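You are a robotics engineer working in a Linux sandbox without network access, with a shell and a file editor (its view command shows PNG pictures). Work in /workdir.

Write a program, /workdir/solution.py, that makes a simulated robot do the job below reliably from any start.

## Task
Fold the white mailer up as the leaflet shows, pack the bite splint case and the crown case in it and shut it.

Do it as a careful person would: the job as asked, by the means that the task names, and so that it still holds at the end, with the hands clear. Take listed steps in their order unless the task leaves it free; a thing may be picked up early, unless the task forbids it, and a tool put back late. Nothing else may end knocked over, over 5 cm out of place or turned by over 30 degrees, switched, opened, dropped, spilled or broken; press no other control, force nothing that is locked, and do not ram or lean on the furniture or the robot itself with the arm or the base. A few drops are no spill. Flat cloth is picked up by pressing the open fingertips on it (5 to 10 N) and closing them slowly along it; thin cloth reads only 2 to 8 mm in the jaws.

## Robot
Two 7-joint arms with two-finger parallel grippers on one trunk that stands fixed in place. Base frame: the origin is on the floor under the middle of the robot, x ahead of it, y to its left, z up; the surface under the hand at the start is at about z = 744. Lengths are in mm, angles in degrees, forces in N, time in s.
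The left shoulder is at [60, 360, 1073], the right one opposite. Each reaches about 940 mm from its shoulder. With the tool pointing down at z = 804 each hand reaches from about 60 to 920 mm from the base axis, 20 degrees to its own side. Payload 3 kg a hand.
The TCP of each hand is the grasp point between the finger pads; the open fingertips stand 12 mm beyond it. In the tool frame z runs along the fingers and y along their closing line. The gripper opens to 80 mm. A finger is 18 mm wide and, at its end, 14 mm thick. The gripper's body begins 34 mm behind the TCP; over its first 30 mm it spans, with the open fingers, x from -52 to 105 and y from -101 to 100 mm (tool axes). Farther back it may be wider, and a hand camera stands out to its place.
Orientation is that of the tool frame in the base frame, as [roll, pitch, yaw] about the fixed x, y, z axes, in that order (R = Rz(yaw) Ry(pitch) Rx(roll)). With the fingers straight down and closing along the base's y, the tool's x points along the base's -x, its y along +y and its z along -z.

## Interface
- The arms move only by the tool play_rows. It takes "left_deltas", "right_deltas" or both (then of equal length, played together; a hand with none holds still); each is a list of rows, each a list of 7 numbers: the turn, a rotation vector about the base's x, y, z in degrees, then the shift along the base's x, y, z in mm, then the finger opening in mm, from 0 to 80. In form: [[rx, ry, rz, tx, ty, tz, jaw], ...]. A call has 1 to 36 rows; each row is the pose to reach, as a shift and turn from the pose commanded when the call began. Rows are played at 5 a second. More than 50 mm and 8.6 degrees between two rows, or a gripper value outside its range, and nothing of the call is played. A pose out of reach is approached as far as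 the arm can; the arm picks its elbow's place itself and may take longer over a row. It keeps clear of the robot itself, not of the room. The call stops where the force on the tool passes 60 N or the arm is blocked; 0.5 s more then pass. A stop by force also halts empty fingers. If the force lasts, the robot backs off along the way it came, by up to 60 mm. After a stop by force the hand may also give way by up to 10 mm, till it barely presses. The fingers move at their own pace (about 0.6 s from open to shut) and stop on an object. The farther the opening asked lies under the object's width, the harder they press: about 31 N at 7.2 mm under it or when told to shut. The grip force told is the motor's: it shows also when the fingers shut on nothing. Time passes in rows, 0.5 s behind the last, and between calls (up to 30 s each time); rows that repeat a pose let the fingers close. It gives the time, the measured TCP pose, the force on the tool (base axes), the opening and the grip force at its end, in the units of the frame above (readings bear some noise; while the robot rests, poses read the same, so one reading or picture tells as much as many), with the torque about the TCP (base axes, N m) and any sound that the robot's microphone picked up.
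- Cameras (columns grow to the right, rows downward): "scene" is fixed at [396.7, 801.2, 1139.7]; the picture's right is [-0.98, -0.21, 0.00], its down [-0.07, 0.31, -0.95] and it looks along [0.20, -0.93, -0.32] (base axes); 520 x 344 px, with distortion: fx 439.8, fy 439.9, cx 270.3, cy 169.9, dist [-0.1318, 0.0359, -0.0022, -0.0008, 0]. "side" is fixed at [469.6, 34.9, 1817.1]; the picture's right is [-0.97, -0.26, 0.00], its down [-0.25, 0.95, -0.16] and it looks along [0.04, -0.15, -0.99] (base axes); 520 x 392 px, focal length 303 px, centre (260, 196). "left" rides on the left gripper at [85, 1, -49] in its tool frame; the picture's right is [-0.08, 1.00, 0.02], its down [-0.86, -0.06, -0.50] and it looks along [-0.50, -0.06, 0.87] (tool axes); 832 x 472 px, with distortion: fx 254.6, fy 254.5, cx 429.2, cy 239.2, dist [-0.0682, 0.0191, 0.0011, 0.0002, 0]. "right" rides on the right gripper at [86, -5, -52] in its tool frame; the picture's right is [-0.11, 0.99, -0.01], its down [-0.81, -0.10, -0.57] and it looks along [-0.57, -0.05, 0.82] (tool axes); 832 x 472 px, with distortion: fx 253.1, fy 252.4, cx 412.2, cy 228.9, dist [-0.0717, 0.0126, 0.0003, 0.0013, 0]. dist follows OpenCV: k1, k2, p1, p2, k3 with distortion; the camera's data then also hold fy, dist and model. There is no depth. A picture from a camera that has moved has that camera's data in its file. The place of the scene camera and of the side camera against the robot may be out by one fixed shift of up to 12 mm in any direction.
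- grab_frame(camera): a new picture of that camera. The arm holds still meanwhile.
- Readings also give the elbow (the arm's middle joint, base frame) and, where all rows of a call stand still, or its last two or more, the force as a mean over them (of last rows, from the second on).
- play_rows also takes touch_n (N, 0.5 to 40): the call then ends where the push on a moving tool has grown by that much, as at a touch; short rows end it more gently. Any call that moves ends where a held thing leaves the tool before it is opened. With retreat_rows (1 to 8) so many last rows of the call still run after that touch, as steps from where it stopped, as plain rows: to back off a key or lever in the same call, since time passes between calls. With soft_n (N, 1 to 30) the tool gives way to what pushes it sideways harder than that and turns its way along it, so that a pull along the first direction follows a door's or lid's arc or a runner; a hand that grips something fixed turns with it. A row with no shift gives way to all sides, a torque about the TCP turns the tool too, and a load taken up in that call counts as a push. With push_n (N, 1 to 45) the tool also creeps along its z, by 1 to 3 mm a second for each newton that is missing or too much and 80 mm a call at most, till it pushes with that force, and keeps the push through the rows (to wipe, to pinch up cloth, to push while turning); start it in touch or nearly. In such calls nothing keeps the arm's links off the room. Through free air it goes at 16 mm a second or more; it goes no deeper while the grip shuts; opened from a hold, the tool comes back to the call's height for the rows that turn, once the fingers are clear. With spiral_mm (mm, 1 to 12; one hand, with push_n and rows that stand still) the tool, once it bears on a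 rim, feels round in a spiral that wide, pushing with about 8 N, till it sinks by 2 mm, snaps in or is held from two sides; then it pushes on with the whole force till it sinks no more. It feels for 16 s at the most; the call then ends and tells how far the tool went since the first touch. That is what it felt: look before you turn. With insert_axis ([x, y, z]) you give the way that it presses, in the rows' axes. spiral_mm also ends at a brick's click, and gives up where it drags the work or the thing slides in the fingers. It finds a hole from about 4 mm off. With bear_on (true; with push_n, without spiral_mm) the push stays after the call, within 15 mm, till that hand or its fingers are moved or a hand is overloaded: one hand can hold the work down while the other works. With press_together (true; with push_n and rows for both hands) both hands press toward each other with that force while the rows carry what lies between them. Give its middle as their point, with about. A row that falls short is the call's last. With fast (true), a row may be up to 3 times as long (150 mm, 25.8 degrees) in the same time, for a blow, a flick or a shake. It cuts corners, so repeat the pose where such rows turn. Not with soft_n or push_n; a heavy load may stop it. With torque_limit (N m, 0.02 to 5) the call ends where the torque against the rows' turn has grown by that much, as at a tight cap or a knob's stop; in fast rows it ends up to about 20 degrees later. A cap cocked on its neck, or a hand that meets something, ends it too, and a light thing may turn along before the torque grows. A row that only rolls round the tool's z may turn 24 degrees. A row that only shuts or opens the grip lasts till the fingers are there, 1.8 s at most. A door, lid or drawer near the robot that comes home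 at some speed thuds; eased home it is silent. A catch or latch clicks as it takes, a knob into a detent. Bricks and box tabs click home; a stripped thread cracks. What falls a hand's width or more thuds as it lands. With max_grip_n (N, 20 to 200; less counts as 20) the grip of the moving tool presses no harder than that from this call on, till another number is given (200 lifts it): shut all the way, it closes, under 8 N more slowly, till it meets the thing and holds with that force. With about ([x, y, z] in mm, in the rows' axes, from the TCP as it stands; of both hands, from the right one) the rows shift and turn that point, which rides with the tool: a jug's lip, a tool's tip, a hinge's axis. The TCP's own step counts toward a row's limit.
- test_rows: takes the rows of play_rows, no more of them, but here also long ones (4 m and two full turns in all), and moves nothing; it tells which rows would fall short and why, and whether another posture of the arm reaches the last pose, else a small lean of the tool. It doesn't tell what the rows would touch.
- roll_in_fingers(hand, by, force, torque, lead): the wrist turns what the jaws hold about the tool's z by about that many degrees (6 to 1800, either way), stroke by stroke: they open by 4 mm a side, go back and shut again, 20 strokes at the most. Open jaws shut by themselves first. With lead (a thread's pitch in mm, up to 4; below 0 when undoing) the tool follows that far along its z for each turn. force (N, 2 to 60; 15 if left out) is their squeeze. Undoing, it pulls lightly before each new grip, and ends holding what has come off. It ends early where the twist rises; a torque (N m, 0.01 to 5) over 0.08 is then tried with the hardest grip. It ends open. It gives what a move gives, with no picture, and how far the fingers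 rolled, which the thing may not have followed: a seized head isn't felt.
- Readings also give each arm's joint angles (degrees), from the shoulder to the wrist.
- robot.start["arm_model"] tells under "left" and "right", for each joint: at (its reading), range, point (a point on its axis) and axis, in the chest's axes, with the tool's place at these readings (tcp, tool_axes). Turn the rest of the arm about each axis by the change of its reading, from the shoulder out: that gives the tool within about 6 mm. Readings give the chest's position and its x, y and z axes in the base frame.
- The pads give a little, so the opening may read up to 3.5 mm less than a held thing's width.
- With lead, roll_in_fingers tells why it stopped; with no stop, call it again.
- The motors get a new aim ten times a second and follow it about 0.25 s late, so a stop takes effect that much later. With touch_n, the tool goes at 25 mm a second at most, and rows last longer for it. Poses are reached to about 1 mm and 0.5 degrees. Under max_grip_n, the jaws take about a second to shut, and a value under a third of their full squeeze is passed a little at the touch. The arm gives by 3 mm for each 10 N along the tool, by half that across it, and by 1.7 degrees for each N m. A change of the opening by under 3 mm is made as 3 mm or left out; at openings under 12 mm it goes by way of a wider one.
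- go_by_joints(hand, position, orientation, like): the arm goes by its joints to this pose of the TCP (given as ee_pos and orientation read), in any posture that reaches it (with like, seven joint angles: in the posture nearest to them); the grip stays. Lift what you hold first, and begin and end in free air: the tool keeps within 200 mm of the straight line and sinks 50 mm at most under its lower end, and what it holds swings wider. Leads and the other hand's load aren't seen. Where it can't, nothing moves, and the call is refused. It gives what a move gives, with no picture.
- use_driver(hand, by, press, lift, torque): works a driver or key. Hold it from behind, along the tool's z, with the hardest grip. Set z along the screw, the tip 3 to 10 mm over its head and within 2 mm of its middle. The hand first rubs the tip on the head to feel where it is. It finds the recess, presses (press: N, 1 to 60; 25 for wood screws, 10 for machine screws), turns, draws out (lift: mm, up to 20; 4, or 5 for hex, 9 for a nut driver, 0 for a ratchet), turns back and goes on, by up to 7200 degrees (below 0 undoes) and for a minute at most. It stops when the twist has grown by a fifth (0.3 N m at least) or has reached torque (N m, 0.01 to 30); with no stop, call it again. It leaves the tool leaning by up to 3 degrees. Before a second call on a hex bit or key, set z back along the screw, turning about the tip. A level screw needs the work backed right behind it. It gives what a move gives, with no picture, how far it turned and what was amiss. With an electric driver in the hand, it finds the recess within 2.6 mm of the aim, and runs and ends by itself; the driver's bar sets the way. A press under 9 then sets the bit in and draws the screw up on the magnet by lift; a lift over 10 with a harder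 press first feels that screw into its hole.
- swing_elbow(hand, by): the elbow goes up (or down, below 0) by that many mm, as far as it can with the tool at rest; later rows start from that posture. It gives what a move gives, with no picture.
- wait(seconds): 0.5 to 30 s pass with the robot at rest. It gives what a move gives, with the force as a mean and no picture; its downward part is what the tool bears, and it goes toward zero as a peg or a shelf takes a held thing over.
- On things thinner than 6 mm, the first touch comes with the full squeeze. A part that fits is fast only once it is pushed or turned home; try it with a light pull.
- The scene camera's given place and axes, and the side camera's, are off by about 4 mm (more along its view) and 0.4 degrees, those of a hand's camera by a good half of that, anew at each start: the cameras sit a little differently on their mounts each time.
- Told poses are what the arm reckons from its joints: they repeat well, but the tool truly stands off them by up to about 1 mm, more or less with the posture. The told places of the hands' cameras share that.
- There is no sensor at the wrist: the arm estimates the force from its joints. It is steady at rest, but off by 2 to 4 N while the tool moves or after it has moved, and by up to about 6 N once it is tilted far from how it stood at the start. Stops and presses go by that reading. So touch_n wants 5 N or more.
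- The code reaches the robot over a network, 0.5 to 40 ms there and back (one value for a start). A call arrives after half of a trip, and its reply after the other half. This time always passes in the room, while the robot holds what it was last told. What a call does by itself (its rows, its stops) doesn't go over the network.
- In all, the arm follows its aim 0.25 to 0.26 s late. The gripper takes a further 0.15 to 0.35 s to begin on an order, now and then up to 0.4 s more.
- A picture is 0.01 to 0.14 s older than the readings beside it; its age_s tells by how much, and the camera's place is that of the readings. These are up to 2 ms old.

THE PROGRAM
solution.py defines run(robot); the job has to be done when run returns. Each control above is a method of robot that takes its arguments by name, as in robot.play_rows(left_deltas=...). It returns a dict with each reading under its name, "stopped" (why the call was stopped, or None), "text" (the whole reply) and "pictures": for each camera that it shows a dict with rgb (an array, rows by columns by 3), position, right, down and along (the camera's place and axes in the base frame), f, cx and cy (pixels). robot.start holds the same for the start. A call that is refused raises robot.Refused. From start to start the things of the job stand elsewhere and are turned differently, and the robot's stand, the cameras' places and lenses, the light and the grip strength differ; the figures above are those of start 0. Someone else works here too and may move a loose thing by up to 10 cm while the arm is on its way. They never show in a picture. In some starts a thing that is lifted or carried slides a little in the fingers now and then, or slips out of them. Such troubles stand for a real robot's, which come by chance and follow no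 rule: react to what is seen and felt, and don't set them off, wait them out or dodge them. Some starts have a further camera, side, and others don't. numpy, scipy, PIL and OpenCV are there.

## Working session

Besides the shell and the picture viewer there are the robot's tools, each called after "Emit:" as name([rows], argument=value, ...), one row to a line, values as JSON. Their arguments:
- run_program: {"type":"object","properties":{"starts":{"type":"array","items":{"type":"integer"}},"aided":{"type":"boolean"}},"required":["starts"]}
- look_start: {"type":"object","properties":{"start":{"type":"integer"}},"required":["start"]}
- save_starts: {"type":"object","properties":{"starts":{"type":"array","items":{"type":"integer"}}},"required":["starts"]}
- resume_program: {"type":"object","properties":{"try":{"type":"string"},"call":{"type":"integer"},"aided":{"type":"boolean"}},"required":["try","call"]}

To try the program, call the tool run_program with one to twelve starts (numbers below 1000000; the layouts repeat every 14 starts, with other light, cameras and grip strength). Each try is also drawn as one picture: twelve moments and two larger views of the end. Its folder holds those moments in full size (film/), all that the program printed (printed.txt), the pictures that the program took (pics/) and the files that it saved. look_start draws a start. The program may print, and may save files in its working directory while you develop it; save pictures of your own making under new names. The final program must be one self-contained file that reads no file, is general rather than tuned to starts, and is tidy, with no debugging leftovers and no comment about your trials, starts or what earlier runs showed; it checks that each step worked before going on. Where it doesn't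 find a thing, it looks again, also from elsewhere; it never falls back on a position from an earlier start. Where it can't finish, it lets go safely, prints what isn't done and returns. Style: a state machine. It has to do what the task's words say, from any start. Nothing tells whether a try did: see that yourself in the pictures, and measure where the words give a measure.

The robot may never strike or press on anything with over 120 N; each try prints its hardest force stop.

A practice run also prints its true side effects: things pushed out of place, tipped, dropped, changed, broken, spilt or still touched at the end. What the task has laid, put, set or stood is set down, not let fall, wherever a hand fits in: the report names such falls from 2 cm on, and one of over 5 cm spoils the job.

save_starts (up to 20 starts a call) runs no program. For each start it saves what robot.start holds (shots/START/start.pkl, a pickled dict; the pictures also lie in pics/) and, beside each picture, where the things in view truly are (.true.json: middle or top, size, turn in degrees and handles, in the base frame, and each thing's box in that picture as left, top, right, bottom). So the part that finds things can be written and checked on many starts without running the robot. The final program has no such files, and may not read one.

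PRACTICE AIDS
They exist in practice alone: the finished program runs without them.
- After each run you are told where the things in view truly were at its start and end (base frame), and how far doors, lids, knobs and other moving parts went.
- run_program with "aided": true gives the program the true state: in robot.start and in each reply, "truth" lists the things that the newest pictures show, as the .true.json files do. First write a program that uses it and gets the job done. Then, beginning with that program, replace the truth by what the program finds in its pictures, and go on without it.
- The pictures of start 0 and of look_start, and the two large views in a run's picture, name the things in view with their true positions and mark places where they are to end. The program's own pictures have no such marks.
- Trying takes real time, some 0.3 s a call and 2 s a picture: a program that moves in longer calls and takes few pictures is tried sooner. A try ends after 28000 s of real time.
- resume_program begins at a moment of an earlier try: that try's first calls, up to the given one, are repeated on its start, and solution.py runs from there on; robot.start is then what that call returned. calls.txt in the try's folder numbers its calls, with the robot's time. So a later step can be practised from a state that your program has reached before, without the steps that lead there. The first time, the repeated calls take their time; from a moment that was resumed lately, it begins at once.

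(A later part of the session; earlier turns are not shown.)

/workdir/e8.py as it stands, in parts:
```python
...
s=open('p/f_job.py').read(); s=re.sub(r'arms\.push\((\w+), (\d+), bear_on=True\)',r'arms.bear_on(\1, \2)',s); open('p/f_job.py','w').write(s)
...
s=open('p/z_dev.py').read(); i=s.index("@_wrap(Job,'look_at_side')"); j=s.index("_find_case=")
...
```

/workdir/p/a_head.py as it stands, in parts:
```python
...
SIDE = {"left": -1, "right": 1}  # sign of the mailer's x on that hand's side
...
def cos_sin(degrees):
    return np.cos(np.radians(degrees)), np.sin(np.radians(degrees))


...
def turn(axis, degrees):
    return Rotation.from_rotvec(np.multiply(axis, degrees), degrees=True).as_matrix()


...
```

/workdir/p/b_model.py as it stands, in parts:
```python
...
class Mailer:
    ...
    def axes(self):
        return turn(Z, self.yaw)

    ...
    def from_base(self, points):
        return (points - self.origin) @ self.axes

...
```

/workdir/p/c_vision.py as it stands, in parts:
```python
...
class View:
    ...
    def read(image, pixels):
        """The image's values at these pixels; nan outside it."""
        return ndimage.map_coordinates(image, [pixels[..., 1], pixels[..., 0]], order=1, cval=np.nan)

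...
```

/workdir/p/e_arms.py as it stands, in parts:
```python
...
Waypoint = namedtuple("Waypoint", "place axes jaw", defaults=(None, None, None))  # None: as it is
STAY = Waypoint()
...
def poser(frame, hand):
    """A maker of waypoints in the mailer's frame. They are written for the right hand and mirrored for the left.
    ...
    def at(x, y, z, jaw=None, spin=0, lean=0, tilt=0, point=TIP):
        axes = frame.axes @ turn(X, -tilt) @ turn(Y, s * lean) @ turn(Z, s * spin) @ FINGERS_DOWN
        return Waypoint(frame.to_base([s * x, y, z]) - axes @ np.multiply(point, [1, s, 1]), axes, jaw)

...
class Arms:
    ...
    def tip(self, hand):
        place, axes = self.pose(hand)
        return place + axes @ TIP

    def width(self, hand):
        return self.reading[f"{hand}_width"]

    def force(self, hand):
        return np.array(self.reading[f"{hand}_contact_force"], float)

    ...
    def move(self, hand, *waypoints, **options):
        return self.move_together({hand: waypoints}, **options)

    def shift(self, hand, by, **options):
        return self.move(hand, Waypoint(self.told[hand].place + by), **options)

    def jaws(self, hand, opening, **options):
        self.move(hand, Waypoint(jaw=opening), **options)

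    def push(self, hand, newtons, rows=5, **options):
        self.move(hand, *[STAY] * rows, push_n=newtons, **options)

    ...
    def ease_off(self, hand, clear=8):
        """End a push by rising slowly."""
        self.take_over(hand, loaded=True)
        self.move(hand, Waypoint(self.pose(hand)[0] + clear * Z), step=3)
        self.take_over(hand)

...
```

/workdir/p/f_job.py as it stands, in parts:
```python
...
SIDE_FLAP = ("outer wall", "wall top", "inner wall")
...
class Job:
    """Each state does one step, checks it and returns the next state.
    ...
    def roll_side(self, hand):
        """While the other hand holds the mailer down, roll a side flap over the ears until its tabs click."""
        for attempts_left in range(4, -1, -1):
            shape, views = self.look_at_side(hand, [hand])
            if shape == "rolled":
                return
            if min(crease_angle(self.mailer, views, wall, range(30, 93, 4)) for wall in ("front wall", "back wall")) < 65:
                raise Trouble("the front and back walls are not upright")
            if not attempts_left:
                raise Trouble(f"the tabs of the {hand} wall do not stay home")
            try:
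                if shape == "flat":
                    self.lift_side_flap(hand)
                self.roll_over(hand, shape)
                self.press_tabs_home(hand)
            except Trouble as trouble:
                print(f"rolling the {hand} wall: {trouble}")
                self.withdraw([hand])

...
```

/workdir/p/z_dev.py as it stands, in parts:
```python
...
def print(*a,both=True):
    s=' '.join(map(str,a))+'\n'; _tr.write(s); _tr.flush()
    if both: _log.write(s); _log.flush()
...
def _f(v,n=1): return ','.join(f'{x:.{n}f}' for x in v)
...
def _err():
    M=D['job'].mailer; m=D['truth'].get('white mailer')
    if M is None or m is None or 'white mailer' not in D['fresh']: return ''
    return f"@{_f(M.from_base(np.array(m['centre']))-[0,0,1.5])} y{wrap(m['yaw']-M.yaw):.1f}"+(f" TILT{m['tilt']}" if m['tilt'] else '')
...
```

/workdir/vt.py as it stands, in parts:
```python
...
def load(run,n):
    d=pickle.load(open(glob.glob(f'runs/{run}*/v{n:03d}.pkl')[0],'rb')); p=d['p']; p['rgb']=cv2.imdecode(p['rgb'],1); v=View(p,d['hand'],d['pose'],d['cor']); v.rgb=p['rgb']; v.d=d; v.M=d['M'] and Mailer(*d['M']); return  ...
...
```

Emit:
run_program(starts=[3,0,10], aided=true)

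```text
start 3: the program ran to its end; ended at 1072 s after 498 calls; force stops 2, the hardest at 60 N; side effects: none; picture: runs/051_start3/film.png
truly, at the start (base frame, mm): white mailer middle [579.0, 277.0, 737.0], turned -147.0 degrees; bite splint case middle [619.0, 537.0, 745.0], turned -104.0 degrees; white mailer inside top [581.0, 274.0, 738.0], turned -147.0 degrees; crown case middle [827.0, -56.0, 744.0], turned -171.0 degrees; steriliser box middle [518.0, 888.0, 768.0], turned 1.0 degrees
truly, at the end (base frame, mm): white mailer middle [559.0, 28.0, 737.0], turned -90.0 degrees; bite splint case middle [557.0, 72.0, 748.0], turned 180.0 degrees; white mailer inside top [563.0, 28.0, 738.0], turned -90.0 degrees; crown case middle [558.0, 1.0, 747.0], turned 180.0 degrees; white mailer left wall top middle [559.0, 114.0, 800.0], turned to 87.7 degrees (shut 90.0, open 0.0); white mailer right wall top middle [559.0, -57.0, 800.0], turned to 87.0 degrees (shut 90.0, open 0.0); white mailer left lid wing middle [557.0, 103.0, 788.0], turned to 95.2 degrees (shut 90.0, open 0.0); white mailer right lid wing middle [556.0, -46.0, 788.0], turned to 96.3 degrees (shut 90.0, open 0.0); white mailer left front ear middle [527.0, 114.0, 767.0], turned to 89.5 degrees (shut 90.0, open 0.0); white mailer right front ear middle [527.0, -57.0, 767.0], turned to 89.5 degrees (shut 90.0, open 0.0); white mailer left outer wall middle [559.0, 117.0, 768.0], turned to 89.6 degrees (shut 90.0, open 0.0); white mailer right outer wall middle [559.0, -60.0, 768.0], turned to 89.6 degrees (shut 90.0, open 0.0); white mailer left inner wall middle [559.0, 110.0, 769.0], turned to 91.7 degrees (shut 90.0, open 0.0); white mailer right inner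 wall middle [559.0, -53.0, 769.0], turned to 92.4 degrees (shut 90.0, open 0.0); white mailer left back ear middle [591.0, 113.0, 767.0], turned to 89.5 degrees (shut 90.0, open 0.0); white mailer right back ear middle [590.0, -57.0, 767.0], turned to 89.5 degrees (shut 90.0, open 0.0)
truly, parts that move: white mailer back wall turns from 90 (shut) to 0 (open) degrees: -0 at the start, -0 to 90.1 on the way, 90.1 at the end; white mailer right back ear turns from 90 (shut) to 0 (open) degrees: 0 at the start, 0 to 158.9 on the way, 89.5 at the end; white mailer right outer wall turns from 90 (shut) to 0 (open) degrees: -0 at the start, -0.8 to 90.5 on the way, 89.6 at the end; white mailer front wall turns from 90 (shut) to 0 (open) degrees: 0 at the start, 0 to 92.4 on the way, 89 at the end; white mailer lid turns from 90 (shut) to 0 (open) degrees: -0 at the start, -1.2 to 78.6 on the way, 78 at the end; white mailer right wall top turns from 90 (shut) to 0 (open) degrees: -0 at the start, -0.4 to 89.6 on the way, 87 at the end; white mailer left back ear turns from 90 (shut) to 0 (open) degrees: 0 at the start, 0 to 160.2 on the way, 89.5 at the end; white mailer left outer wall turns from 90 (shut) to 0 (open) degrees: -0 at the start, -0 to 90.4 on the way, 89.6 at the end

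start 0: the program ran to its end; ended at 1053 s after 478 calls; force stops 0; side effects: none; picture: runs/051_start0/film.png
truly, at the start (base frame, mm): white mailer middle [651.0, -110.0, 746.0], turned -149.0 degrees; bite splint case middle [441.0, -341.0, 754.0], turned 135.0 degrees; white mailer inside top [653.0, -113.0, 747.0], turned -149.0 degrees; crown case middle [644.0, 259.0, 753.0], turned 161.0 degrees; white mailer right lid wing middle [655.0, -312.0, 746.0], turned to 0.0 degrees (shut 90.0, open 0.0); white mailer right back ear middle [601.0, -241.0, 746.0], turned to 0.0 degrees (shut 90.0, open 0.0); white mailer front wall middle [605.0, -35.0, 746.0], turned to 0.0 degrees (shut 90.0, open 0.0); white mailer right inner wall middle [489.0, -208.0, 746.0], turned to 0.0 degrees (shut 90.0, open 0.0); white mailer right wall top middle [518.0, -190.0, 746.0], turned to 0.0 degrees (shut 90.0, open 0.0); white mailer right outer wall middle [548.0, -172.0, 746.0], turned to -0.0 degrees (shut 90.0, open 0.0); white mailer right front ear middle [512.0, -93.0, 746.0], turned to -0.0 degrees (shut 90.0, open 0.0); white mailer left front ear middle [700.0, 21.0, 746.0], turned to -0.0 degrees (shut 90.0, open 0.0); white mailer lid middle [741.0, -259.0, 746.0], turned to -0.0 degrees (shut 90.0, open 0.0); white mailer tuck flap middle [784.0, -330.0, 746.0], turned to -0.0 degrees (shut 90.0, open 0.0); white mailer back wall middle [696.0, -186.0, 746.0], turned to -0.0 degrees (shut 90.0, open 0.0); white mailer left outer wall middle [753.0, -48.0, 746.0], turned to -0.0 degrees (shut 90.0, open 0.0)
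truly, at the end (base frame, mm): white mailer middle [564.0, 3.0, 746.0], turned -92.0 degrees; bite splint case middle [563.0, -39.0, 757.0], turned 177.0 degrees; crown case middle [562.0, 28.0, 756.0], turned 178.0 degrees; white mailer left wall top middle [567.0, 88.0, 809.0], turned to 86.7 degrees (shut 90.0, open 0.0); white mailer right wall top middle [561.0, -83.0, 809.0], turned to 86.7 degrees (shut 90.0, open 0.0); white mailer left front ear middle [535.0, 89.0, 776.0], turned to 89.5 degrees (shut 90.0, open 0.0); white mailer right front ear middle [529.0, -81.0, 776.0], turned to 89.8 degrees (shut 90.0, open 0.0); white mailer left outer wall middle [567.0, 91.0, 777.0], turned to 89.6 degrees (shut 90.0, open 0.0); white mailer right outer wall middle [561.0, -86.0, 777.0], turned to 89.6 degrees (shut 90.0, open 0.0); white mailer left lid wing middle [568.0, 77.0, 784.0], turned to 95.1 degrees (shut 90.0, open 0.0); white mailer right lid wing middle [562.0, -72.0, 783.0], turned to 94.8 degrees (shut 90.0, open 0.0); white mailer left inner wall middle [566.0, 84.0, 778.0], turned to 92.6 degrees (shut 90.0, open 0.0); white mailer right inner wall middle [561.0, -79.0, 778.0], turned to 92.7 degrees (shut 90.0, open 0.0); white mailer left back ear middle [598.0, 87.0, 776.0], turned to 89.5 degrees (shut 90.0, open 0.0); white mailer right back ear middle [592.0, -83.0, 776.0], turned to 89.9 degrees (shut 90.0, open 0.0); white mailer lid middle [564.0, 3.0, 807.0], turned to 91.5 degrees (shut 90.0, open 0.0)
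truly, parts that move: white mailer right lid wing turns from 90 (shut) to 0 (open) degrees: 0 at the start, 0 to 159.8 on the way, 94.8 at the end; white mailer right back ear turns from 90 (shut) to 0 (open) degrees: 0 at the start, 0 to 159.1 on the way, 89.9 at the end; white mailer front wall turns from 90 (shut) to 0 (open) degrees: 0 at the start, -0.1 to 92.4 on the way, 89.8 at the end; white mailer right inner wall turns from 90 (shut) to 0 (open) degrees: 0 at the start, 0 to 133.6 on the way, 92.7 at the end; white mailer right wall top turns from 90 (shut) to 0 (open) degrees: 0 at the start, -0.4 to 90 on the way, 86.7 at the end; white mailer right outer wall turns from 90 (shut) to 0 (open) degrees: -0 at the start, -1.4 to 90.5 on the way, 89.6 at the end; white mailer right front ear turns from 90 (shut) to 0 (open) degrees: -0 at the start, -0 to 158.2 on the way, 89.8 at the end; white mailer left front ear turns from 90 (shut) to 0 (open) degrees: -0 at the start, -0 to 158.2 on the way, 89.5 at the end

start 10: the program ran to its end; ended at 978 s after 447 calls; force stops 0; side effects: none; picture: runs/051_start10/film.png
truly, at the start (base frame, mm): white mailer middle [600.0, 163.0, 750.0], turned -69.0 degrees; bite splint case middle [626.0, 500.0, 759.0], turned -177.0 degrees; white mailer inside top [604.0, 164.0, 751.0], turned -69.0 degrees; crown case middle [677.0, -132.0, 757.0], turned -135.0 degrees; white mailer right inner wall middle [669.0, -13.0, 750.0], turned to 0.0 degrees (shut 90.0, open 0.0); white mailer right wall top middle [657.0, 19.0, 750.0], turned to 0.0 degrees (shut 90.0, open 0.0); white mailer right outer wall middle [644.0, 51.0, 750.0], turned to -0.0 degrees (shut 90.0, open 0.0);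 white mailer right front ear middle [560.0, 29.0, 750.0], turned to -0.0 degrees (shut 90.0, open 0.0); white mailer right back ear middle [721.0, 92.0, 750.0], turned to 0.0 degrees (shut 90.0, open 0.0); white mailer front wall middle [519.0, 131.0, 750.0], turned to 0.0 degrees (shut 90.0, open 0.0); white mailer right lid wing middle [800.0, 133.0, 750.0], turned to 0.0 degrees (shut 90.0, open 0.0); steriliser box middle [653.0, 790.0, 780.0], turned 12.0 degrees; white mailer back wall middle [682.0, 195.0, 750.0], turned to -0.0 degrees (shut 90.0, open 0.0)
truly, at the end (base frame, mm): white mailer middle [572.0, 2.0, 750.0], turned -89.0 degrees; bite splint case middle [570.0, 41.0, 762.0], turned -179.0 degrees; white mailer inside top [576.0, 2.0, 751.0], turned -89.0 degrees; crown case middle [572.0, -24.0, 760.0], turned -179.0 degrees; white mailer right wall top middle [573.0, -83.0, 813.0], turned to 87.6 degrees (shut 90.0, open 0.0); white mailer left wall top middle [571.0, 87.0, 813.0], turned to 89.8 degrees (shut 90.0, open 0.0); white mailer right front ear middle [542.0, -83.0, 780.0], turned to 89.6 degrees (shut 90.0, open 0.0); white mailer left front ear middle [539.0, 87.0, 780.0], turned to 89.5 degrees (shut 90.0, open 0.0); white mailer right outer wall middle [573.0, -86.0, 781.0], turned to 89.6 degrees (shut 90.0, open 0.0); white mailer right lid wing middle [574.0, -73.0, 787.0], turned to 94.9 degrees (shut 90.0, open 0.0); white mailer left outer wall middle [571.0, 91.0, 781.0], turned to 89.6 degrees (shut 90.0, open 0.0); white mailer left lid wing middle [572.0, 77.0, 787.0], turned to 95.8 degrees (shut 90.0, open 0.0); white mailer right inner wall middle [573.0, -79.0, 782.0], turned to 91.7 degrees (shut 90.0, open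 0.0); white mailer left inner wall middle [571.0, 84.0, 782.0], turned to 89.5 degrees (shut 90.0, open 0.0); white mailer right back ear middle [604.0, -82.0, 780.0], turned to 89.6 degrees (shut 90.0, open 0.0); white mailer left back ear middle [602.0, 88.0, 780.0], turned to 89.5 degrees (shut 90.0, open 0.0)
truly, parts that move: white mailer right inner wall turns from 90 (shut) to 0 (open) degrees: 0 at the start, 0 to 137.1 on the way, 91.7 at the end; white mailer right wall top turns from 90 (shut) to 0 (open) degrees: 0 at the start, -0.4 to 90 on the way, 87.6 at the end; white mailer right outer wall turns from 90 (shut) to 0 (open) degrees: -0 at the start, -1 to 90.5 on the way, 89.6 at the end; white mailer right front ear turns from 90 (shut) to 0 (open) degrees: -0 at the start, -0 to 158.8 on the way, 89.6 at the end; white mailer right back ear turns from 90 (shut) to 0 (open) degrees: 0 at the start, 0 to 158.7 on the way, 89.6 at the end; white mailer front wall turns from 90 (shut) to 0 (open) degrees: 0 at the start, -0.1 to 92.4 on the way, 89.5 at the end; white mailer right lid wing turns from 90 (shut) to 0 (open) degrees: 0 at the start, 0 to 162.7 on the way, 94.9 at the end; white mailer back wall turns from 90 (shut) to 0 (open) degrees: -0 at the start, -0 to 90.8 on the way, 90.8 at the end
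```

```bash
cd /workdir && ./lg 3
```

```text
#### 051_start10
 [sv 0]
  plan 85 590,0,753 from 598,162,753 -69 @0.4,2.5,-4.1 y-0.5 {'crown': '808,-192'} [sv 20] [sv 36] [cal 42] [ears 66] .9 .9 .10 .11 .12 [FW 141] .12 .6 .12 [BW 177] .7 .4/B=15 .4/B=24 .5/B=85 [R1 223] .5/B=86 cc246 .4/B=86 [R2 255] .12 .6/B=87 HL277 cc286
  look 293 moved 4.2,1.6 0.3 L 665 @-3.6,-0.6,0.0 y0.2  [pack 295] .16
  case bite  None [pack 324] .16 [pack 347] .17 [wing 350] .14 [wing 370] .15 [wing 390] .15 [tuck 393] .17 [shut 417] .17/tuck=47 .8/tuck=47 [inspect 440] .15/lid=91
  shape lid shut [415, 1446, 2602] Lw=96 Rw=95 Ri=92
Done: the mailer is folded, holds both cases and is shut.
END t978 Lw=96 Rw=95 Ri=92 bite  -38,-2,14 y0 crown 27,-1,12 y0
#### 051_start3
 [sv 0]
  plan 102 590,30,738 from 574,277,738 -147 @-3.7,2.6,-2.7 y0.3 {'crown': '776,-176'} [sv 20]
  NOTE 34 drag:886 row 26 (right hand): limit at 60 N
  NOTE 35 drag:886 row 7 (left hand): limit at 60 N [sv 38] [cal 44] [ears 66] .11 .12 .13 .14 .15 [FW 143] .14 .7 .13 [BW 179] .9 .4/B=15 .4/B=23 .7/B=88 [R1 225] .6 HL240 cc243 .4/B=88 [R2 252] .13 .7/B=88 cc282
  look 289 moved 3.8,1.6 0.6 L 670 @-4.5,0.7,0.4 y-0.1 [pack 291] .16
  case bite  None [pack 320] .16 [pack 343] .15 [wing 346] .14 [wing 366] .14 [wing 386] .15 [tuck 389] .16 [shut 413] .16/tuck=47 .7/tuck=47 [inspect 436] .17/lid=78/tuck=99
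  shape lid ajar [1304, 454, 1293] Lw=95 Rw=96 Li=92 Rt=87 Ri=92
inspect: the lid has sprung open [inspect 451] .16/lid=78/tuck=99
  shape lid ajar [1278, 471, 1320] Lw=95 Rw=96 Li=92 Rt=87 Ri=92
inspect: the lid has sprung open [inspect 466] .16/lid=78/tuck=99
  shape lid ajar [1260, 456, 1289] Lw=95 Rw=96 Li=92 Rt=87 Ri=92
inspect: the lid has sprung open [inspect 483] .17/lid=78/tuck=99
  shape lid ajar [1259, 432, 1285] Lw=95 Rw=96 Li=92 Rt=87 Ri=92
inspect: the lid has sprung open
Not done: the step 'inspect' and all that follows it. The mailer is not packed and shut.
END t1072 Lw=95 Rw=96 Li=92 Rt=87 Ri=92 bite  -44,-1,13 y0 crown 27,1,12 y0
#### 051_start0
 [sv 0]
  plan 70 590,0,743 from 650,-108,743 -149 @-0.1,2.2,1.3 y0.1 {'crown': '664,288'} [sv 24] [sv 40] [cal 46] [ears 68] .12 .13 .14 .15 .17 [FW 143] .14 .7 .14 [BW 179] .9 .5/B=15 .5/B=23 .7 [R1 225] .6 .5
  shape left outer wall sprung [3419, 1937, 2307] cc281 .5 [R2 292] .14 .7 HL314 cc323
  look 330 moved 3.7,2.2 0.4 L 685 @-3.3,0.2,0.2 y0.0  [pack 332] .17 [pack 355] .17 [pack 376] .17 [wing 379] .15 [wing 399] .16 [wing 421] .17 [tuck 424] .18 [shut 448] .18/tuck=47 .9/tuck=47 [inspect 471] .17/lid=92
  shape lid shut [174, 1094, 2620] Lw=95 Rw=95 Lt=87 Li=93 Rt=87 Ri=93
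Done: the mailer is folded, holds both cases and is shut.
END t1053 Lw=95 Rw=95 Lt=87 Li=93 Rt=87 Ri=93 bite  41,2,13 y-1 crown -26,-2,12 y-0
```

```bash
cd /workdir && ./ts 300 343 051_start3 | grep -E "pack|release" | sed -E 's/ [LR][ti]=[0-9]+//g'; cat > cs.py <<'E'
import sys,glob,pickle,numpy as np
for f in sorted(glob.glob(f'runs/{sys.argv[1]}/v*.pkl')):
    d=pickle.load(open(f,'rb')); T=d['truth']
    if d['state'] not in sys.argv[2:]: continue
    m=T['white mailer']; y=np.radians(m['yaw']); R=np.array([[np.cos(y),-np.sin(y),0],[np.sin(y),np.cos(y),0],[0,0,1]])
    print(f[-8:-4],*[f"{n[:5]} {((np.array(T[n]['centre'])-m['centre'])@R).round()[:2]} {T[n]['size']}" for n in ('bite splint case','crown case')])
E
python3 cs.py 051_start3 pack | uniq -f1; ./ts 238 272 051_start0 | sed -E 's/\|r [^|]*//; s/press_tabs_home/pth/' | grep -v -E "^look|shape"
```

```text
302 pack:1191 |l -270.5,0.6,249.9 F 3,0,2 w0.0 | @0.3,1.0,0.4 y0.1
313 pack:1196 |l -23.0,-3.4,88.3 F 1,0,1 w52.5 | @0.3,1.0,0.4 y0.1
314 pack:1198 |l -23.3,-3.4,21.0 F 2,1,2 w52.5 | @0.3,1.0,0.4 y0.1
315 release:846 |l -23.3,-3.4,20.7 F 2,0,3 w56.7 | @0.3,1.0,0.4 y0.1
316 pack:1202 |l -23.7,-3.8,50.2 F 0,-1,2 w56.7 | @0.3,1.0,0.4 y0.1
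317 pack:1204 |l 24.1,-3.2,49.9 F 2,-0,2 w0.0 | @0.3,1.0,0.4 y0.1
318 pack:1205 |l 4.6,-3.7,20.7 F 2,0,2 w0.0 | @-0.7,0.9,0.4 y0.1
319 pack:1206 |l 4.0,-3.8,90.4 F 2,-0,-0 w0.0 | @-0.7,0.9,0.4 y0.1
320 pack:1207 |l -150.5,-19.5,150.1 F 0,1,-0 w0.0 | @-0.7,0.9,0.4 y0.1
== pack call 320 t728
327 pack:1191 |r 270.6,-0.0,250.2 F 1,1,2 w20.2 | @-0.3,1.1,0.4 y0.1
338 pack:1196 |r 33.7,-4.0,87.8 F 1,0,1 w45.1 | @-0.3,1.1,0.4 y0.1
339 pack:1198 |r 34.1,-4.5,20.8 F -0,1,2 w45.1 | @1.7,1.1,0.4 y0.1
340 release:846 |r 34.1,-4.4,20.9 F -0,1,2 w49.1 | @6.7,0.1,0.4 y0.1
341 pack:1202 |r 34.3,-4.2,50.0 F -0,2,0 w49.1 | @6.7,0.1,0.4 y0.1
342 pack:1206 |r 33.8,-4.3,120.3 F 2,0,-0 w49.1 | @6.7,0.1,0.4 y0.1
343 pack:1207 |r 150.4,-20.4,149.9 F 0,0,1 w49.1 | @6.7,0.1,0.4 y0.1
== pack call 343 t764
v293 bite  [-506.   65.] [78.0, 54.0, 19.0] crown [207. 228.] [47.0, 47.0, 17.0]
v324 bite  [-35.  -2.] [78.0, 54.0, 19.0] crown [208. 228.] [47.0, 47.0, 17.0]
v345 bite  [-44.  -2.] [78.0, 54.0, 19.0] crown [28. -2.] [47.0, 47.0, 17.0]
238 roll_over:1156 |l -67.1,-4.1,35.6 F 2,-1,3 w49.2 | F=92 RBe=97 Lt=14 Li=112 @1.8,1.6,0.2 y0.2
239 roll_over:1156 |l -76.2,-4.2,29.2 F 6,-3,0 w25.5 | F=92 RBe=97 Lt=17 Li=138 @1.8,1.6,0.2 y0.2
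240 roll_over:1156 |l -80.4,-4.2,27.6 F 6,-1,1 w15.0 | RBe=97 Lt=40 Li=129 @1.8,1.6,0.2 y0.2
241 pth:1163 |l -83.6,-4.1,25.8 F 4,-1,1 w9.0 | RBe=97 Lt=58 Li=122 @0.8,1.6,0.2 y0.2
242 pth:1167 |l -83.9,-3.7,23.2 F 3,-4,10 w13.0 | RBe=97 Lt=56 Li=121 @0.8,1.6,0.2 y0.2
243 pth:1167 |l -83.2,-3.2,22.0 F -1,-11,28 w13.0 | RBe=97 Lt=70 Li=108 @0.8,1.6,0.2 y0.2
244 pth:1167 |l -83.2,-3.1,22.0 F -1,-11,28 w13.0 | RBe=97 Lt=70 Li=107 @0.8,1.6,0.2 y0.2
245 pth:1167 |l -83.7,-3.0,22.1 F 2,-5,14 w9.2 | RBe=97 Lt=69 Li=111 @0.8,1.6,0.2 y0.2
246 pth:1167 |l -83.7,-2.9,22.1 F -2,-13,35 w9.2 | RBe=97 Lt=69 Li=111 @0.8,1.6,0.2 y0.2
247 pth:1167 |l -83.7,-2.9,22.0 F 0,-9,23 w9.2 | RBe=97 Lt=69 Li=111 @0.8,1.6,0.2 y0.2
248 pth:1167 |l -83.4,-2.7,22.0 F -1,-10,25 w13.8 | RBe=97 Lt=69 Li=107 @0.8,1.6,0.2 y0.2
249 pth:1167 |l -83.7,-2.7,22.1 F 1,-7,16 w9.2 | RBe=97 Lt=69 Li=111 @0.8,1.6,0.2 y0.2
250 pth:1167 |l -83.7,-2.6,22.0 F -4,-15,40 w9.2 | RBe=97 Lt=69 Li=111 @0.8,2.6,0.2 y0.2
251 pth:1167 |l -83.7,-2.6,22.0 F -1,-8,24 w9.2 | RBe=97 Lt=69 Li=111 @0.8,2.6,0.2 y0.2
252 pth:1167 |l -83.8,-2.5,22.0 F -1,-7,25 w13.5 | RBe=97 Lt=70 Li=108 @0.8,2.6,0.2 y0.2
253 pth:1167 |l -83.7,-2.5,22.0 F 2,-3,13 w9.2 | RBe=97 Lt=69 Li=111 @0.8,2.6,0.2 y0.2
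254 pth:1167 |l -83.7,-2.4,22.0 F -5,-14,43 w9.2 | RBe=97 Lt=69 Li=111 @0.8,2.6,0.2 y0.2
255 pth:1167 |l -83.7,-2.4,22.0 F -1,-8,24 w9.2 | RBe=97 Lt=70 Li=111 @0.8,2.6,0.2 y0.2
256 pth:1167 |l -83.9,-2.3,21.8 F -1,-7,25 w13.2 | RBe=97 Lt=71 Li=108 @0.8,2.6,0.2 y0.2
257 pth:1167 |l -83.7,-2.4,21.9 F 1,-4,15 w9.2 | RBe=97 Lt=71 Li=109 @0.8,2.6,0.2 y0.2
258 pth:1167 |l -83.7,-2.2,21.8 F -5,-15,42 w9.2 | RBe=97 Lt=71 Li=109 @0.8,2.6,0.2 y0.2
259 pth:1167 |l -83.7,-2.2,21.8 F -1,-8,24 w9.2 | RBe=97 Lt=71 Li=109 @0.8,2.6,0.2 y0.2
260 pth:1167 |l -83.9,-2.1,21.8 F -1,-7,25 w13.2 | RBe=97 Lt=71 Li=108 @0.8,2.6,0.2 y0.2
261 pth:1168 |l -84.6,-2.7,22.0 F 2,0,9 w13.2 | RBe=97 Lt=71 Li=108 @0.8,2.6,0.2 y0.2
262 pth:1169 |l -84.2,-2.6,22.3 F -1,-4,3 w20.5 | RBe=97 Lt=67 Li=107 @0.8,2.6,0.2 y0.2
263 pth:1170 |l -83.8,-2.4,21.8 F -6,-12,30 w20.5 | RBe=97 Lt=71 Li=101 @0.8,2.6,0.2 y0.2
264 pth:1171 |l -85.4,-4.9,26.5 F 0,-1,0 w20.5 | RBe=97 Lt=63 Li=111 @0.8,2.6,0.2 y0.2
265 pth:1172 |l -85.9,-4.8,86.3 F -1,-2,-1 w20.2 | RBe=97 Lo=52 Lt=41 Li=74 @0.8,2.6,0.2 y0.2
268 roll_over:1150 |l -119.2,-3.4,121.8 F -0,-5,0 w72.5 | RBe=97 Lo=52 Lt=41 Li=74 @1.4,0.9,0.2 y0.6
269 roll_over:1151 |l -80.8,-4.2,61.4 F -1,-4,-1 w72.8 | RBe=97 Lo=60 Lt=41 Li=74 @1.4,0.9,0.2 y0.6
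270 roll_over:1156 |l -62.1,-3.8,62.1 F -2,-2,3 w67.0 | RBe=97 Lo=84 Lt=41 Li=74 @1.4,0.9,0.2 y0.6
271 roll_over:1156 |l -67.3,-3.7,35.9 F -2,-2,3 w46.5 | RBe=97 Lo=87 Lt=45 Li=84 @1.4,0.9,0.2 y0.6
272 roll_over:1156 |l -78.6,-3.7,28.8 F 0,-3,2 w24.0 | RBe=97 Lt=52 Li=110 @2.4,0.9,0.2 y0.6
```

```bash
cd /workdir && cat > add2.py <<'E'
def exp(s,hand):
    a=s.arms; at=poser(s.mailer,hand); c0=a.clicks
    def tab(t):
        T=D['truth']; o,w,i=[T[f'white mailer {hand} '+k]['now'] for k in SIDE_FLAP]; p=np.array([88.3,1.5])+63*np.array(cos_sin(o))+6.9*np.array(cos_sin(o+w))+63*np.array(cos_sin(o+w+i))
        print('  ',t,o,w,i,'tab',_f(p,2),'tip',_f(s.mailer.from_base(a.tip(hand))),'F',_f(a.force(hand)@s.mailer.axes,0),a.width(hand),_err(),a.clicks)
    a.move(hand, at(86, -4, 26, 0), *[STAY] * 20, step=9); tab('squeeze')
    a.move(hand, Waypoint(jaw=13), *[STAY] * 9, push_n=10)
    a.push(hand,28,rows=15); tab('push')
    for k in range(6):
        a.move(hand,Waypoint(a.told[hand].place+s.mailer.axes@[2*SIDE[hand],0,0]),*[STAY]*4,push_n=28); tab(f'out{k}')
        if a.clicks>c0: break
    a.push(hand,36,rows=10); tab('push36')
    a.ease_off(hand, 0); a.jaws(hand, 20); a.push(hand, 30, rows=10); tab('end'); a.ease_off(hand); a.shift(hand, 60 * Z, step=8)
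Job.press_tabs_home=exp
E
./mk resume=051_start0:225 add=add2.py stop=pack
```

```text
(no output)
```

Emit:
resume_program(try="051_start0", call=225, aided=true)

```text
start 0: the program ran to its end; ended at 828 s after 151 calls; force stops 0; side effects: none; picture: runs/052_start0/film.png
truly, at the start (base frame, mm): white mailer middle [651.0, -110.0, 746.0], turned -149.0 degrees; bite splint case middle [441.0, -341.0, 754.0], turned 135.0 degrees; white mailer inside top [653.0, -113.0, 747.0], turned -149.0 degrees; crown case middle [644.0, 259.0, 753.0], turned 161.0 degrees; white mailer right lid wing middle [655.0, -312.0, 746.0], turned to 0.0 degrees (shut 90.0, open 0.0); white mailer right back ear middle [601.0, -241.0, 746.0], turned to 0.0 degrees (shut 90.0, open 0.0); white mailer front wall middle [605.0, -35.0, 746.0], turned to 0.0 degrees (shut 90.0, open 0.0); white mailer right inner wall middle [489.0, -208.0, 746.0], turned to 0.0 degrees (shut 90.0, open 0.0); white mailer right wall top middle [518.0, -190.0, 746.0], turned to 0.0 degrees (shut 90.0, open 0.0); white mailer right outer wall middle [548.0, -172.0, 746.0], turned to -0.0 degrees (shut 90.0, open 0.0); white mailer right front ear middle [512.0, -93.0, 746.0], turned to -0.0 degrees (shut 90.0, open 0.0); white mailer left front ear middle [700.0, 21.0, 746.0], turned to -0.0 degrees (shut 90.0, open 0.0); white mailer lid middle [741.0, -259.0, 746.0], turned to -0.0 degrees (shut 90.0, open 0.0); white mailer tuck flap middle [784.0, -330.0, 746.0], turned to -0.0 degrees (shut 90.0, open 0.0); white mailer back wall middle [696.0, -186.0, 746.0], turned to -0.0 degrees (shut 90.0, open 0.0); white mailer left outer wall middle [753.0, -48.0, 746.0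], turned to -0.0 degrees (shut 90.0, open 0.0)
truly, at the end (base frame, mm): white mailer middle [511.0, 14.0, 746.0], turned -90.0 degrees; bite splint case middle [441.0, -341.0, 754.0], turned 135.0 degrees; white mailer inside top [515.0, 14.0, 747.0], turned -90.0 degrees; crown case middle [665.0, 288.0, 753.0], turned 168.0 degrees; white mailer left inner wall middle [511.0, 119.0, 812.0], turned to 68.5 degrees (shut 90.0, open 0.0); white mailer left wall top middle [511.0, 146.0, 795.0], turned to 38.0 degrees (shut 90.0, open 0.0); white mailer left front ear middle [457.0, 99.0, 785.0], turned to 88.1 degrees (shut 90.0, open 0.0); white mailer right front ear middle [457.0, -78.0, 784.0], turned to 75.5 degrees (shut 90.0, open 0.0); white mailer left outer wall middle [511.0, 124.0, 769.0], turned to 46.0 degrees (shut 90.0, open 0.0); white mailer front wall middle [437.0, 13.0, 771.0], turned to 53.7 degrees (shut 90.0, open 0.0); white mailer right back ear middle [577.0, -76.0, 784.0], turned to 77.1 degrees (shut 90.0, open 0.0); white mailer left back ear middle [576.0, 99.0, 784.0], turned to 89.0 degrees (shut 90.0, open 0.0); white mailer right wall top middle [513.0, -141.0, 746.0], turned to 0.1 degrees (shut 90.0, open 0.0); white mailer right outer wall middle [512.0, -106.0, 746.0], turned to 0.4 degrees (shut 90.0, open 0.0); white mailer right inner wall middle [513.0, -175.0, 747.0], turned to 0.1 degrees (shut 90.0, open 0.0); white mailer right lid wing middle [662.0, -86.0, 818.0], turned to 0.1 degrees (shut 90.0, open 0.0)
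truly, parts that move: white mailer right lid wing turns from 90 (shut) to 0 (open) degrees: 0 at the start, 0 to 0.1 on the way, 0.1 at the end; white mailer right back ear turns from 90 (shut) to 0 (open) degrees: 0 at the start, 0 to 159.1 on the way, 77.1 at the end; white mailer front wall turns from 90 (shut) to 0 (open) degrees: 0 at the start, -0.1 to 92.5 on the way, 53.7 at the end; white mailer right inner wall turns from 90 (shut) to 0 (open) degrees: 0 at the start, 0 to 0.7 on the way, 0.1 at the end; white mailer right wall top turns from 90 (shut) to 0 (open) degrees: 0 at the start, -0.4 to 0.3 on the way, 0.1 at the end; white mailer right outer wall turns from 90 (shut) to 0 (open) degrees: -0 at the start, -1.4 to 8.2 on the way, 0.4 at the end; white mailer right front ear turns from 90 (shut) to 0 (open) degrees: -0 at the start, -0 to 158.2 on the way, 75.5 at the end; white mailer left front ear turns from 90 (shut) to 0 (open) degrees: -0 at the start, -0 to 158.2 on the way, 88.1 at the end
```

```bash
cd /workdir && ./lg 1
```

```text
#### 052_start0
 [R1 225] .6
   squeeze 90.4 57.9 121.6 tab 81.88,5.12 tip -83.8,-3.0,26.5 F 6,-2,1 9.0 @0.7,1.4,0.2 y0.2 0
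   push 89.8 69.6 108.3 tab 79.53,3.98 tip -84.2,-2.5,22.0 F -0,-11,27 13.0 @0.7,1.4,0.2 y0.2 0
   out0 89.8 69.6 108.2 tab 79.42,3.98 tip -84.3,-2.5,22.0 F 2,-10,29 13.0 @0.7,1.4,0.2 y0.2 0
   out1 89.8 69.7 108.2 tab 79.53,3.97 tip -84.4,-2.4,22.0 F 6,-9,30 13.0 @0.7,1.4,0.2 y0.2 0
   out2 89.8 69.7 108.2 tab 79.53,3.97 tip -84.6,-2.4,22.0 F 11,-9,27 13.2 @0.7,1.4,0.2 y0.2 0
   out3 89.8 69.7 108.2 tab 79.53,3.97 tip -84.7,-2.3,22.0 F 15,-8,28 13.5 @0.7,1.4,0.2 y0.2 0
   out4 89.8 69.7 108.3 tab 79.64,3.96 tip -86.3,-1.7,22.0 F 18,-7,27 13.5 @-0.3,1.4,0.2 y0.2 0
   out5 89.8 69.7 108.3 tab 79.64,3.96 tip -86.4,-1.7,22.0 F 20,-7,28 13.8 @-0.3,1.4,0.2 y0.2 0
   push36 89.8 69.8 108.3 tab 79.74,3.95 tip -86.4,-1.5,21.9 F 18,-10,38 13.5 @-0.3,1.4,0.2 y0.2 0
   end 89.8 70.4 104.2 tab 75.88,4.14 tip -87.4,-2.2,22.0 F -6,-11,29 20.5 @-1.3,1.4,0.2 y0.2 0
  look 257 moved -1.1,1.4 -0.3 L 525 @-0.2,0.0,1.2 y0.5 TILT1
  shape left outer wall sprung [3428, 1950, 2339]
   squeeze 90.4 58.9 120.7 tab 81.93,5.02 tip -83.8,-4.2,27.6 F 2,-4,5 9.0 @0.8,1.0,0.2 y0.5 0
   push 89.9 69.4 109.2 tab 80.31,3.96 tip -84.8,-3.2,22.0 F -4,-10,27 13.0 @0.8,1.0,0.2 y0.5 0
   out0 89.9 69.4 109.2 tab 80.31,3.96 tip -84.9,-3.1,22.0 F 1,-9,28 13.0 @0.8,1.0,0.2 y0.5 0
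   out1 89.9 69.4 109.1 tab 80.20,3.96 tip -85.0,-3.1,22.0 F 5,-10,27 13.2 @0.8,1.0,0.2 y0.5 0
   out2 89.9 69.5 109.1 tab 80.30,3.95 tip -85.1,-3.1,22.0 F 8,-9,26 13.5 @0.8,1.0,0.2 y0.5 0
   out3 89.9 69.5 109.1 tab 80.30,3.95 tip -85.2,-3.0,22.0 F 12,-7,28 13.5 @0.8,1.0,0.2 y0.5 0
   out4 89.8 69.5 109.1 tab 80.31,3.96 tip -85.4,-3.0,22.0 F 17,-8,27 13.8 @0.8,1.0,0.2 y0.5 0
   out5 89.9 69.4 109.2 tab 80.31,3.96 tip -87.1,-2.1,22.1 F 18,-6,28 13.8 @-1.2,2.0,0.2 y-0.5 0
   push36 89.9 69.5 109.2 tab 80.41,3.95 tip -87.0,-2.1,22.1 F 15,-9,35 13.5 @-1.2,2.0,0.2 y-0.5 0
   end 89.8 70.4 104.9 tab 76.65,4.07 tip -88.2,-3.4,21.9 F -6,-12,29 20.2 @-2.2,1.0,0.2 y0.5 0
  look 282 moved -1.8,0.9 -0.1 L 520 @-0.4,0.2,1.2 y0.7 TILT1 Li=73 Ro=2
  shape left outer wall sprung [3455, 1968, 2349] Li=73 Ro=2
   squeeze 90.4 59.7 119.9 tab 81.88,4.94 tip -84.5,-3.8,26.8 F 3,-2,2 9.0 @0.6,0.2,0.2 y0.7 0
   push 89.9 69.5 108.2 tab 79.31,3.98 tip -85.0,-3.0,22.0 F -5,-10,27 13.0 @0.6,0.2,0.2 y0.7 0
   out0 89.8 69.6 108.1 tab 79.31,3.99 tip -85.1,-2.9,22.0 F -3,-12,29 13.2 @0.6,0.2,0.2 y0.7 0
   out1 89.8 69.7 108.1 tab 79.42,3.97 tip -85.2,-2.8,22.0 F 2,-10,28 13.2 @0.6,0.2,0.2 y0.7 0
   out2 89.8 69.7 108.1 tab 79.42,3.97 tip -85.3,-2.8,22.1 F 6,-9,29 13.5 @0.6,0.2,0.2 y0.7 0
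   out3 89.8 69.7 108.1 tab 79.42,3.97 tip -85.6,-2.7,22.1 F 11,-9,27 13.5 @0.6,1.2,0.2 y0.7 0
   out4 89.8 69.7 108.2 tab 79.53,3.97 tip -85.7,-2.7,22.1 F 15,-7,28 13.8 @0.6,1.2,0.2 y0.7 0
   out5 89.8 69.7 108.3 tab 79.64,3.96 tip -86.7,-2.3,21.9 F 16,-6,29 13.8 @-1.4,1.2,0.2 y-0.3 0
   push36 89.8 69.8 108.2 tab 79.63,3.95 tip -86.7,-2.2,21.8 F 15,-9,36 13.5 @-1.4,1.2,0.2 y-0.3 0
   end 89.8 70.5 104.0 tab 75.77,4.14 tip -87.7,-2.9,21.7 F -7,-12,32 20.2 @-1.4,1.2,0.2 y0.7 0
  look 307 moved -1.8,0.3 -0.3 L 525 @-0.5,0.9,1.2 y0.9 TILT1 RFe=86 Li=73
  shape left outer wall sprung [3435, 1956, 2328] RFe=86 Li=73
   squeeze 90.4 59.2 120.3 tab 81.80,4.99 tip -84.5,-3.6,26.7 F 3,-1,2 9.0 @0.5,0.9,0.2 y0.9 0
   push 89.9 69.5 108.4 tab 79.53,3.97 tip -85.2,-3.5,22.2 F -3,-8,27 13.0 @0.5,0.9,0.2 y-0.1 0
   out0 89.8 69.6 108.4 tab 79.64,3.97 tip -85.4,-3.5,22.2 F 2,-8,27 13.2 @0.5,0.9,0.2 y-0.1 0
   out1 89.8 69.6 108.3 tab 79.53,3.98 tip -85.5,-3.4,22.2 F 4,-8,28 13.2 @0.5,0.9,0.2 y-0.1 0
   out2 89.8 69.6 108.3 tab 79.53,3.98 tip -85.6,-3.4,22.2 F 9,-6,27 13.5 @-0.5,0.9,0.2 y-0.1 0
   out3 89.8 69.6 108.3 tab 79.53,3.98 tip -85.7,-3.4,22.2 F 13,-7,29 13.5 @-0.5,0.9,0.2 y-0.1 0
   out4 89.8 69.7 108.4 tab 79.75,3.96 tip -86.0,-3.3,21.9 F 18,-5,28 13.8 @-0.5,0.9,0.2 y-0.1 0
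   out5 89.8 69.7 108.4 tab 79.75,3.96 tip -86.9,-3.0,22.1 F 20,-5,29 13.8 @-0.5,0.9,0.2 y-0.1 0
   push36 89.8 69.7 108.4 tab 79.75,3.96 tip -86.8,-2.9,22.1 F 18,-7,36 13.8 @-0.5,0.9,0.2 y-0.1 0
   end 89.8 70.3 104.4 tab 75.99,4.14 tip -88.3,-3.1,21.9 F -5,-11,30 20.2 @-2.5,0.9,0.2 y-0.1 0
  look 332 moved 21.4,2.9 -1.5 L 430 @-29.9,-2.8,12.2 y2.4 TILT8 RFe=79 RBe=83 Lt=40 Li=73 Ro=8
  shape left outer wall sprung [3431, 2238, 2598] RFe=79 RBe=83 Lt=40 Li=73 Ro=8
roll first side: the tabs of the left wall do not stay home [BW 335]
  look 338 moved -31.4,-4.4 1.6 L 940 @-0.5,-1.4,0.2 y0.9 F=54 RFe=75 RBe=77 Lo=51 Lt=39 Li=71
  look 353 moved 3.8,-44.6 0.3 L 440 @-0.4,0.2,0.2 y0.5 F=54 B=38 LFe=87 RBe=77 Lo=45 Lt=42 Li=71 [R1 359]
  look 361 moved 4.4,-2.3 0.6 L 325 @-4.8,0.5,0.2 y-0.1 F=92 B=38 LFe=88 RFe=76 RBe=77 Li=68
  shape left outer wall sprung [2735, 1989, 2331] F=92 B=38 LFe=88 RFe=76 RBe=77 Li=68
roll first side: the front and back walls are not upright [BW 364]
  look 367 moved 0.0,0.0 0.0 L 480 @-3.9,-3.5,0.2 y-1.1 F=54 LFe=88 RFe=76 RBe=77 Lo=46 Lt=38 Li=68
raise back wall: the mailer is not where it was [BW 367]
  look 370 moved 0.0,0.0 0.0 L 490 @-3.9,-3.5,0.2 y-1.1 F=54 LFe=88 RFe=76 RBe=77 Lo=46 Lt=38 Li=68
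raise back wall: the mailer is not where it was [BW 370]
  look 373 moved 0.0,0.0 0.0 L 485 @-3.9,-3.5,0.2 y-1.1 F=54 LFe=88 RFe=76 RBe=77 Lo=46 Lt=38 Li=68
raise back wall: the mailer is not where it was [BW 373]
  look 376 moved 0.0,0.0 0.0 L 480 @-3.9,-3.5,0.2 y-1.1 F=54 LFe=88 RFe=76 RBe=77 Lo=46 Lt=38 Li=68
raise back wall: the mailer is not where it was
Not done: the step 'raise back wall' and all that follows it. The mailer is not packed and shut.
END t828 F=54 LFe=88 RFe=76 RBe=77 Lo=46 Lt=38 Li=68 bite  350,-80,10 y44 crown -275,156,9 y-13
```

```bash
cd /workdir && for r in 051_start10 051_start3 051_start0; do grep -B2 -A1 "heard" runs/$r/trace.txt | grep -v -E "NOTE|--" | sed -E 's/ [LR][FB]e=[0-9]+//g; s/ e[0-9-]+,[0-9]+ j[0-9-]+,[0-9-]+//g; s/press_tabs_home:[0-9]+//; s/\|[lr] [^|]*w0.0 //; s/@.*//' ; done; python3 - <<'E'
s=open('/workdir/add2.py').read()
i=s.index("    for k in range(6)"); j=s.index("    a.push(hand,36")
s=s[:i]+'''    for k in [1]*8+[-2]*4:
        p,ax,_=a.told[hand]; R=turn(s.mailer.axes[:,1],-k*SIDE[hand]); piv=p-46*ax[:,2]
        a.move(hand,Waypoint(piv+R@(p-piv),R@ax),*[STAY]*3,push_n=33); tab(f'lean{k}')
        if a.clicks>c0: break
    else: raise _Stop
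'''+s[j:]
open('/workdir/add2.py','w').write(s)
E
./mk resume=051_start0:225 add=add2.py stop=pack
```

```text
  244  |l -83.3,-2.3,21.8 F 0,-8,35 w9.1 | B=86 Lt=70 Li=110 
  245  |l -83.3,-2.3,21.8 F 3,-3,24 w9.1 | B=86 Lt=70 Li=110 
  246  |l -83.0,-2.2,19.5 F 2,-5,25 w13.1 | B=86 
  284  |r 85.8,-2.7,21.7 F 6,-10,33 w9.1 | Rt=70 Ri=110 
  285  |r 85.7,-2.2,21.7 F 4,-3,27 w9.1 | Rt=70 Ri=110 
  286  |r 84.7,-2.1,19.5 F 3,-5,25 w13.1 |  
  241 roll_over:1156 |l -81.8,-3.0,29.2 F 5,3,4 w12.8 | Lt=71 Li=103 
  242  |l -83.8,-3.4,29.2 F 9,1,8 w9.0 | Lt=70 Li=110 
  243  |l -85.6,-4.1,20.6 F 3,-2,9 w13.2 | B=88 Lt=80 Li=100 
  280  |r 84.5,-1.7,21.5 F 3,-7,35 w9.0 | Rt=71 Ri=109 
  281  |r 84.5,-0.9,21.3 F 0,0,20 w9.0 | Rt=71 Ri=109 
  282  |r 83.9,-1.1,19.6 F 1,-3,25 w13.0 |  
  279  |l -83.7,-3.2,21.8 F -1,-11,33 w9.2 | Lt=71 Li=109 
  280  |l -83.7,-3.2,21.8 F 0,-9,25 w9.2 | Lt=71 Li=109 
  281  |l -83.0,-3.3,19.8 F 0,-9,25 w13.2 | 
  321  |r 84.5,-3.1,21.3 F 4,-13,33 w9.2 | Rt=73 Ri=107 
  322  |r 84.7,-3.1,21.3 F 2,-7,25 w9.2 | Rt=74 Ri=107 
  323  |r 83.7,-3.3,19.3 F 2,-7,25 w13.2 |  
```

Emit:
resume_program(try="051_start0", call=225, aided=true)

```text
start 0: the program ran to its end; ended at 576 s after 30 calls; force stops 0; side effects: mailer left side is still touched; mailer right front ear is still touched; mailer right back ear is still touched; mailer left roll is still touched; picture: runs/053_start0/film.png
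truly, at the start (base frame, mm): white mailer middle [651.0, -110.0, 746.0], turned -149.0 degrees; bite splint case middle [441.0, -341.0, 754.0], turned 135.0 degrees; white mailer inside top [653.0, -113.0, 747.0], turned -149.0 degrees; crown case middle [644.0, 259.0, 753.0], turned 161.0 degrees; white mailer right lid wing middle [655.0, -312.0, 746.0], turned to 0.0 degrees (shut 90.0, open 0.0); white mailer right back ear middle [601.0, -241.0, 746.0], turned to 0.0 degrees (shut 90.0, open 0.0); white mailer front wall middle [605.0, -35.0, 746.0], turned to 0.0 degrees (shut 90.0, open 0.0); white mailer right inner wall middle [489.0, -208.0, 746.0], turned to 0.0 degrees (shut 90.0, open 0.0); white mailer right wall top middle [518.0, -190.0, 746.0], turned to 0.0 degrees (shut 90.0, open 0.0); white mailer right outer wall middle [548.0, -172.0, 746.0], turned to -0.0 degrees (shut 90.0, open 0.0); white mailer right front ear middle [512.0, -93.0, 746.0], turned to -0.0 degrees (shut 90.0, open 0.0); white mailer left front ear middle [700.0, 21.0, 746.0], turned to -0.0 degrees (shut 90.0, open 0.0); white mailer lid middle [741.0, -259.0, 746.0], turned to -0.0 degrees (shut 90.0, open 0.0); white mailer tuck flap middle [784.0, -330.0, 746.0], turned to -0.0 degrees (shut 90.0, open 0.0); white mailer back wall middle [696.0, -186.0, 746.0], turned to -0.0 degrees (shut 90.0, open 0.0); white mailer left outer wall middle [753.0, -48.0, 746.0], turned to -0.0 degrees (shut 90.0, open 0.0)
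truly, at the end (base frame, mm): white mailer middle [561.0, 3.0, 746.0], turned -89.0 degrees; bite splint case middle [441.0, -341.0, 754.0], turned 135.0 degrees; white mailer inside top [565.0, 3.0, 747.0], turned -89.0 degrees; crown case middle [665.0, 288.0, 753.0], turned 168.0 degrees; white mailer left inner wall middle [560.0, 84.0, 780.0], turned to 106.9 degrees (shut 90.0, open 0.0); white mailer left outer wall middle [560.0, 91.0, 777.0], turned to 89.7 degrees (shut 90.0, open 0.0); white mailer right outer wall middle [563.0, -117.0, 746.0], turned to 0.1 degrees (shut 90.0, open 0.0); white mailer right wall top middle [564.0, -152.0, 746.0], turned to 0.2 degrees (shut 90.0, open 0.0); white mailer left front ear middle [529.0, 87.0, 775.0], turned to 89.5 degrees (shut 90.0, open 0.0); white mailer left wall top middle [560.0, 88.0, 810.0], turned to 72.2 degrees (shut 90.0, open 0.0); white mailer left back ear middle [592.0, 88.0, 776.0], turned to 89.5 degrees (shut 90.0, open 0.0); white mailer right inner wall middle [565.0, -187.0, 746.0], turned to 0.4 degrees (shut 90.0, open 0.0); white mailer right front ear middle [532.0, -81.0, 775.0], turned to 94.3 degrees (shut 90.0, open 0.0); white mailer right back ear middle [595.0, -79.0, 776.0], turned to 96.6 degrees (shut 90.0, open 0.0); white mailer front wall middle [506.0, 2.0, 777.0], turned to 91.4 degrees (shut 90.0, open 0.0); white mailer back wall middle [619.0, 4.0, 777.0], turned to 88.7 degrees (shut 90.0, open 0.0)
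truly, parts that move: white mailer right lid wing turns from 90 (shut) to 0 (open) degrees: 0 at the start, 0 to 0.1 on the way, 0.1 at the end; white mailer right back ear turns from 90 (shut) to 0 (open) degrees: 0 at the start, 0 to 97.2 on the way, 96.6 at the end; white mailer front wall turns from 90 (shut) to 0 (open) degrees: 0 at the start, 0 to 92.4 on the way, 91.4 at the end; white mailer right inner wall turns from 90 (shut) to 0 (open) degrees: 0 at the start, 0 to 0.4 on the way, 0.4 at the end; white mailer right wall top turns from 90 (shut) to 0 (open) degrees: 0 at the start, 0 to 0.2 on the way, 0.2 at the end; white mailer right outer wall turns from 90 (shut) to 0 (open) degrees: -0 at the start, -0 to 0.1 on the way, 0.1 at the end; white mailer right front ear turns from 90 (shut) to 0 (open) degrees: -0 at the start, -0 to 94.9 on the way, 94.3 at the end; white mailer left front ear turns from 90 (shut) to 0 (open) degrees: -0 at the start, -0 to 90.2 on the way, 89.5 at the end
```

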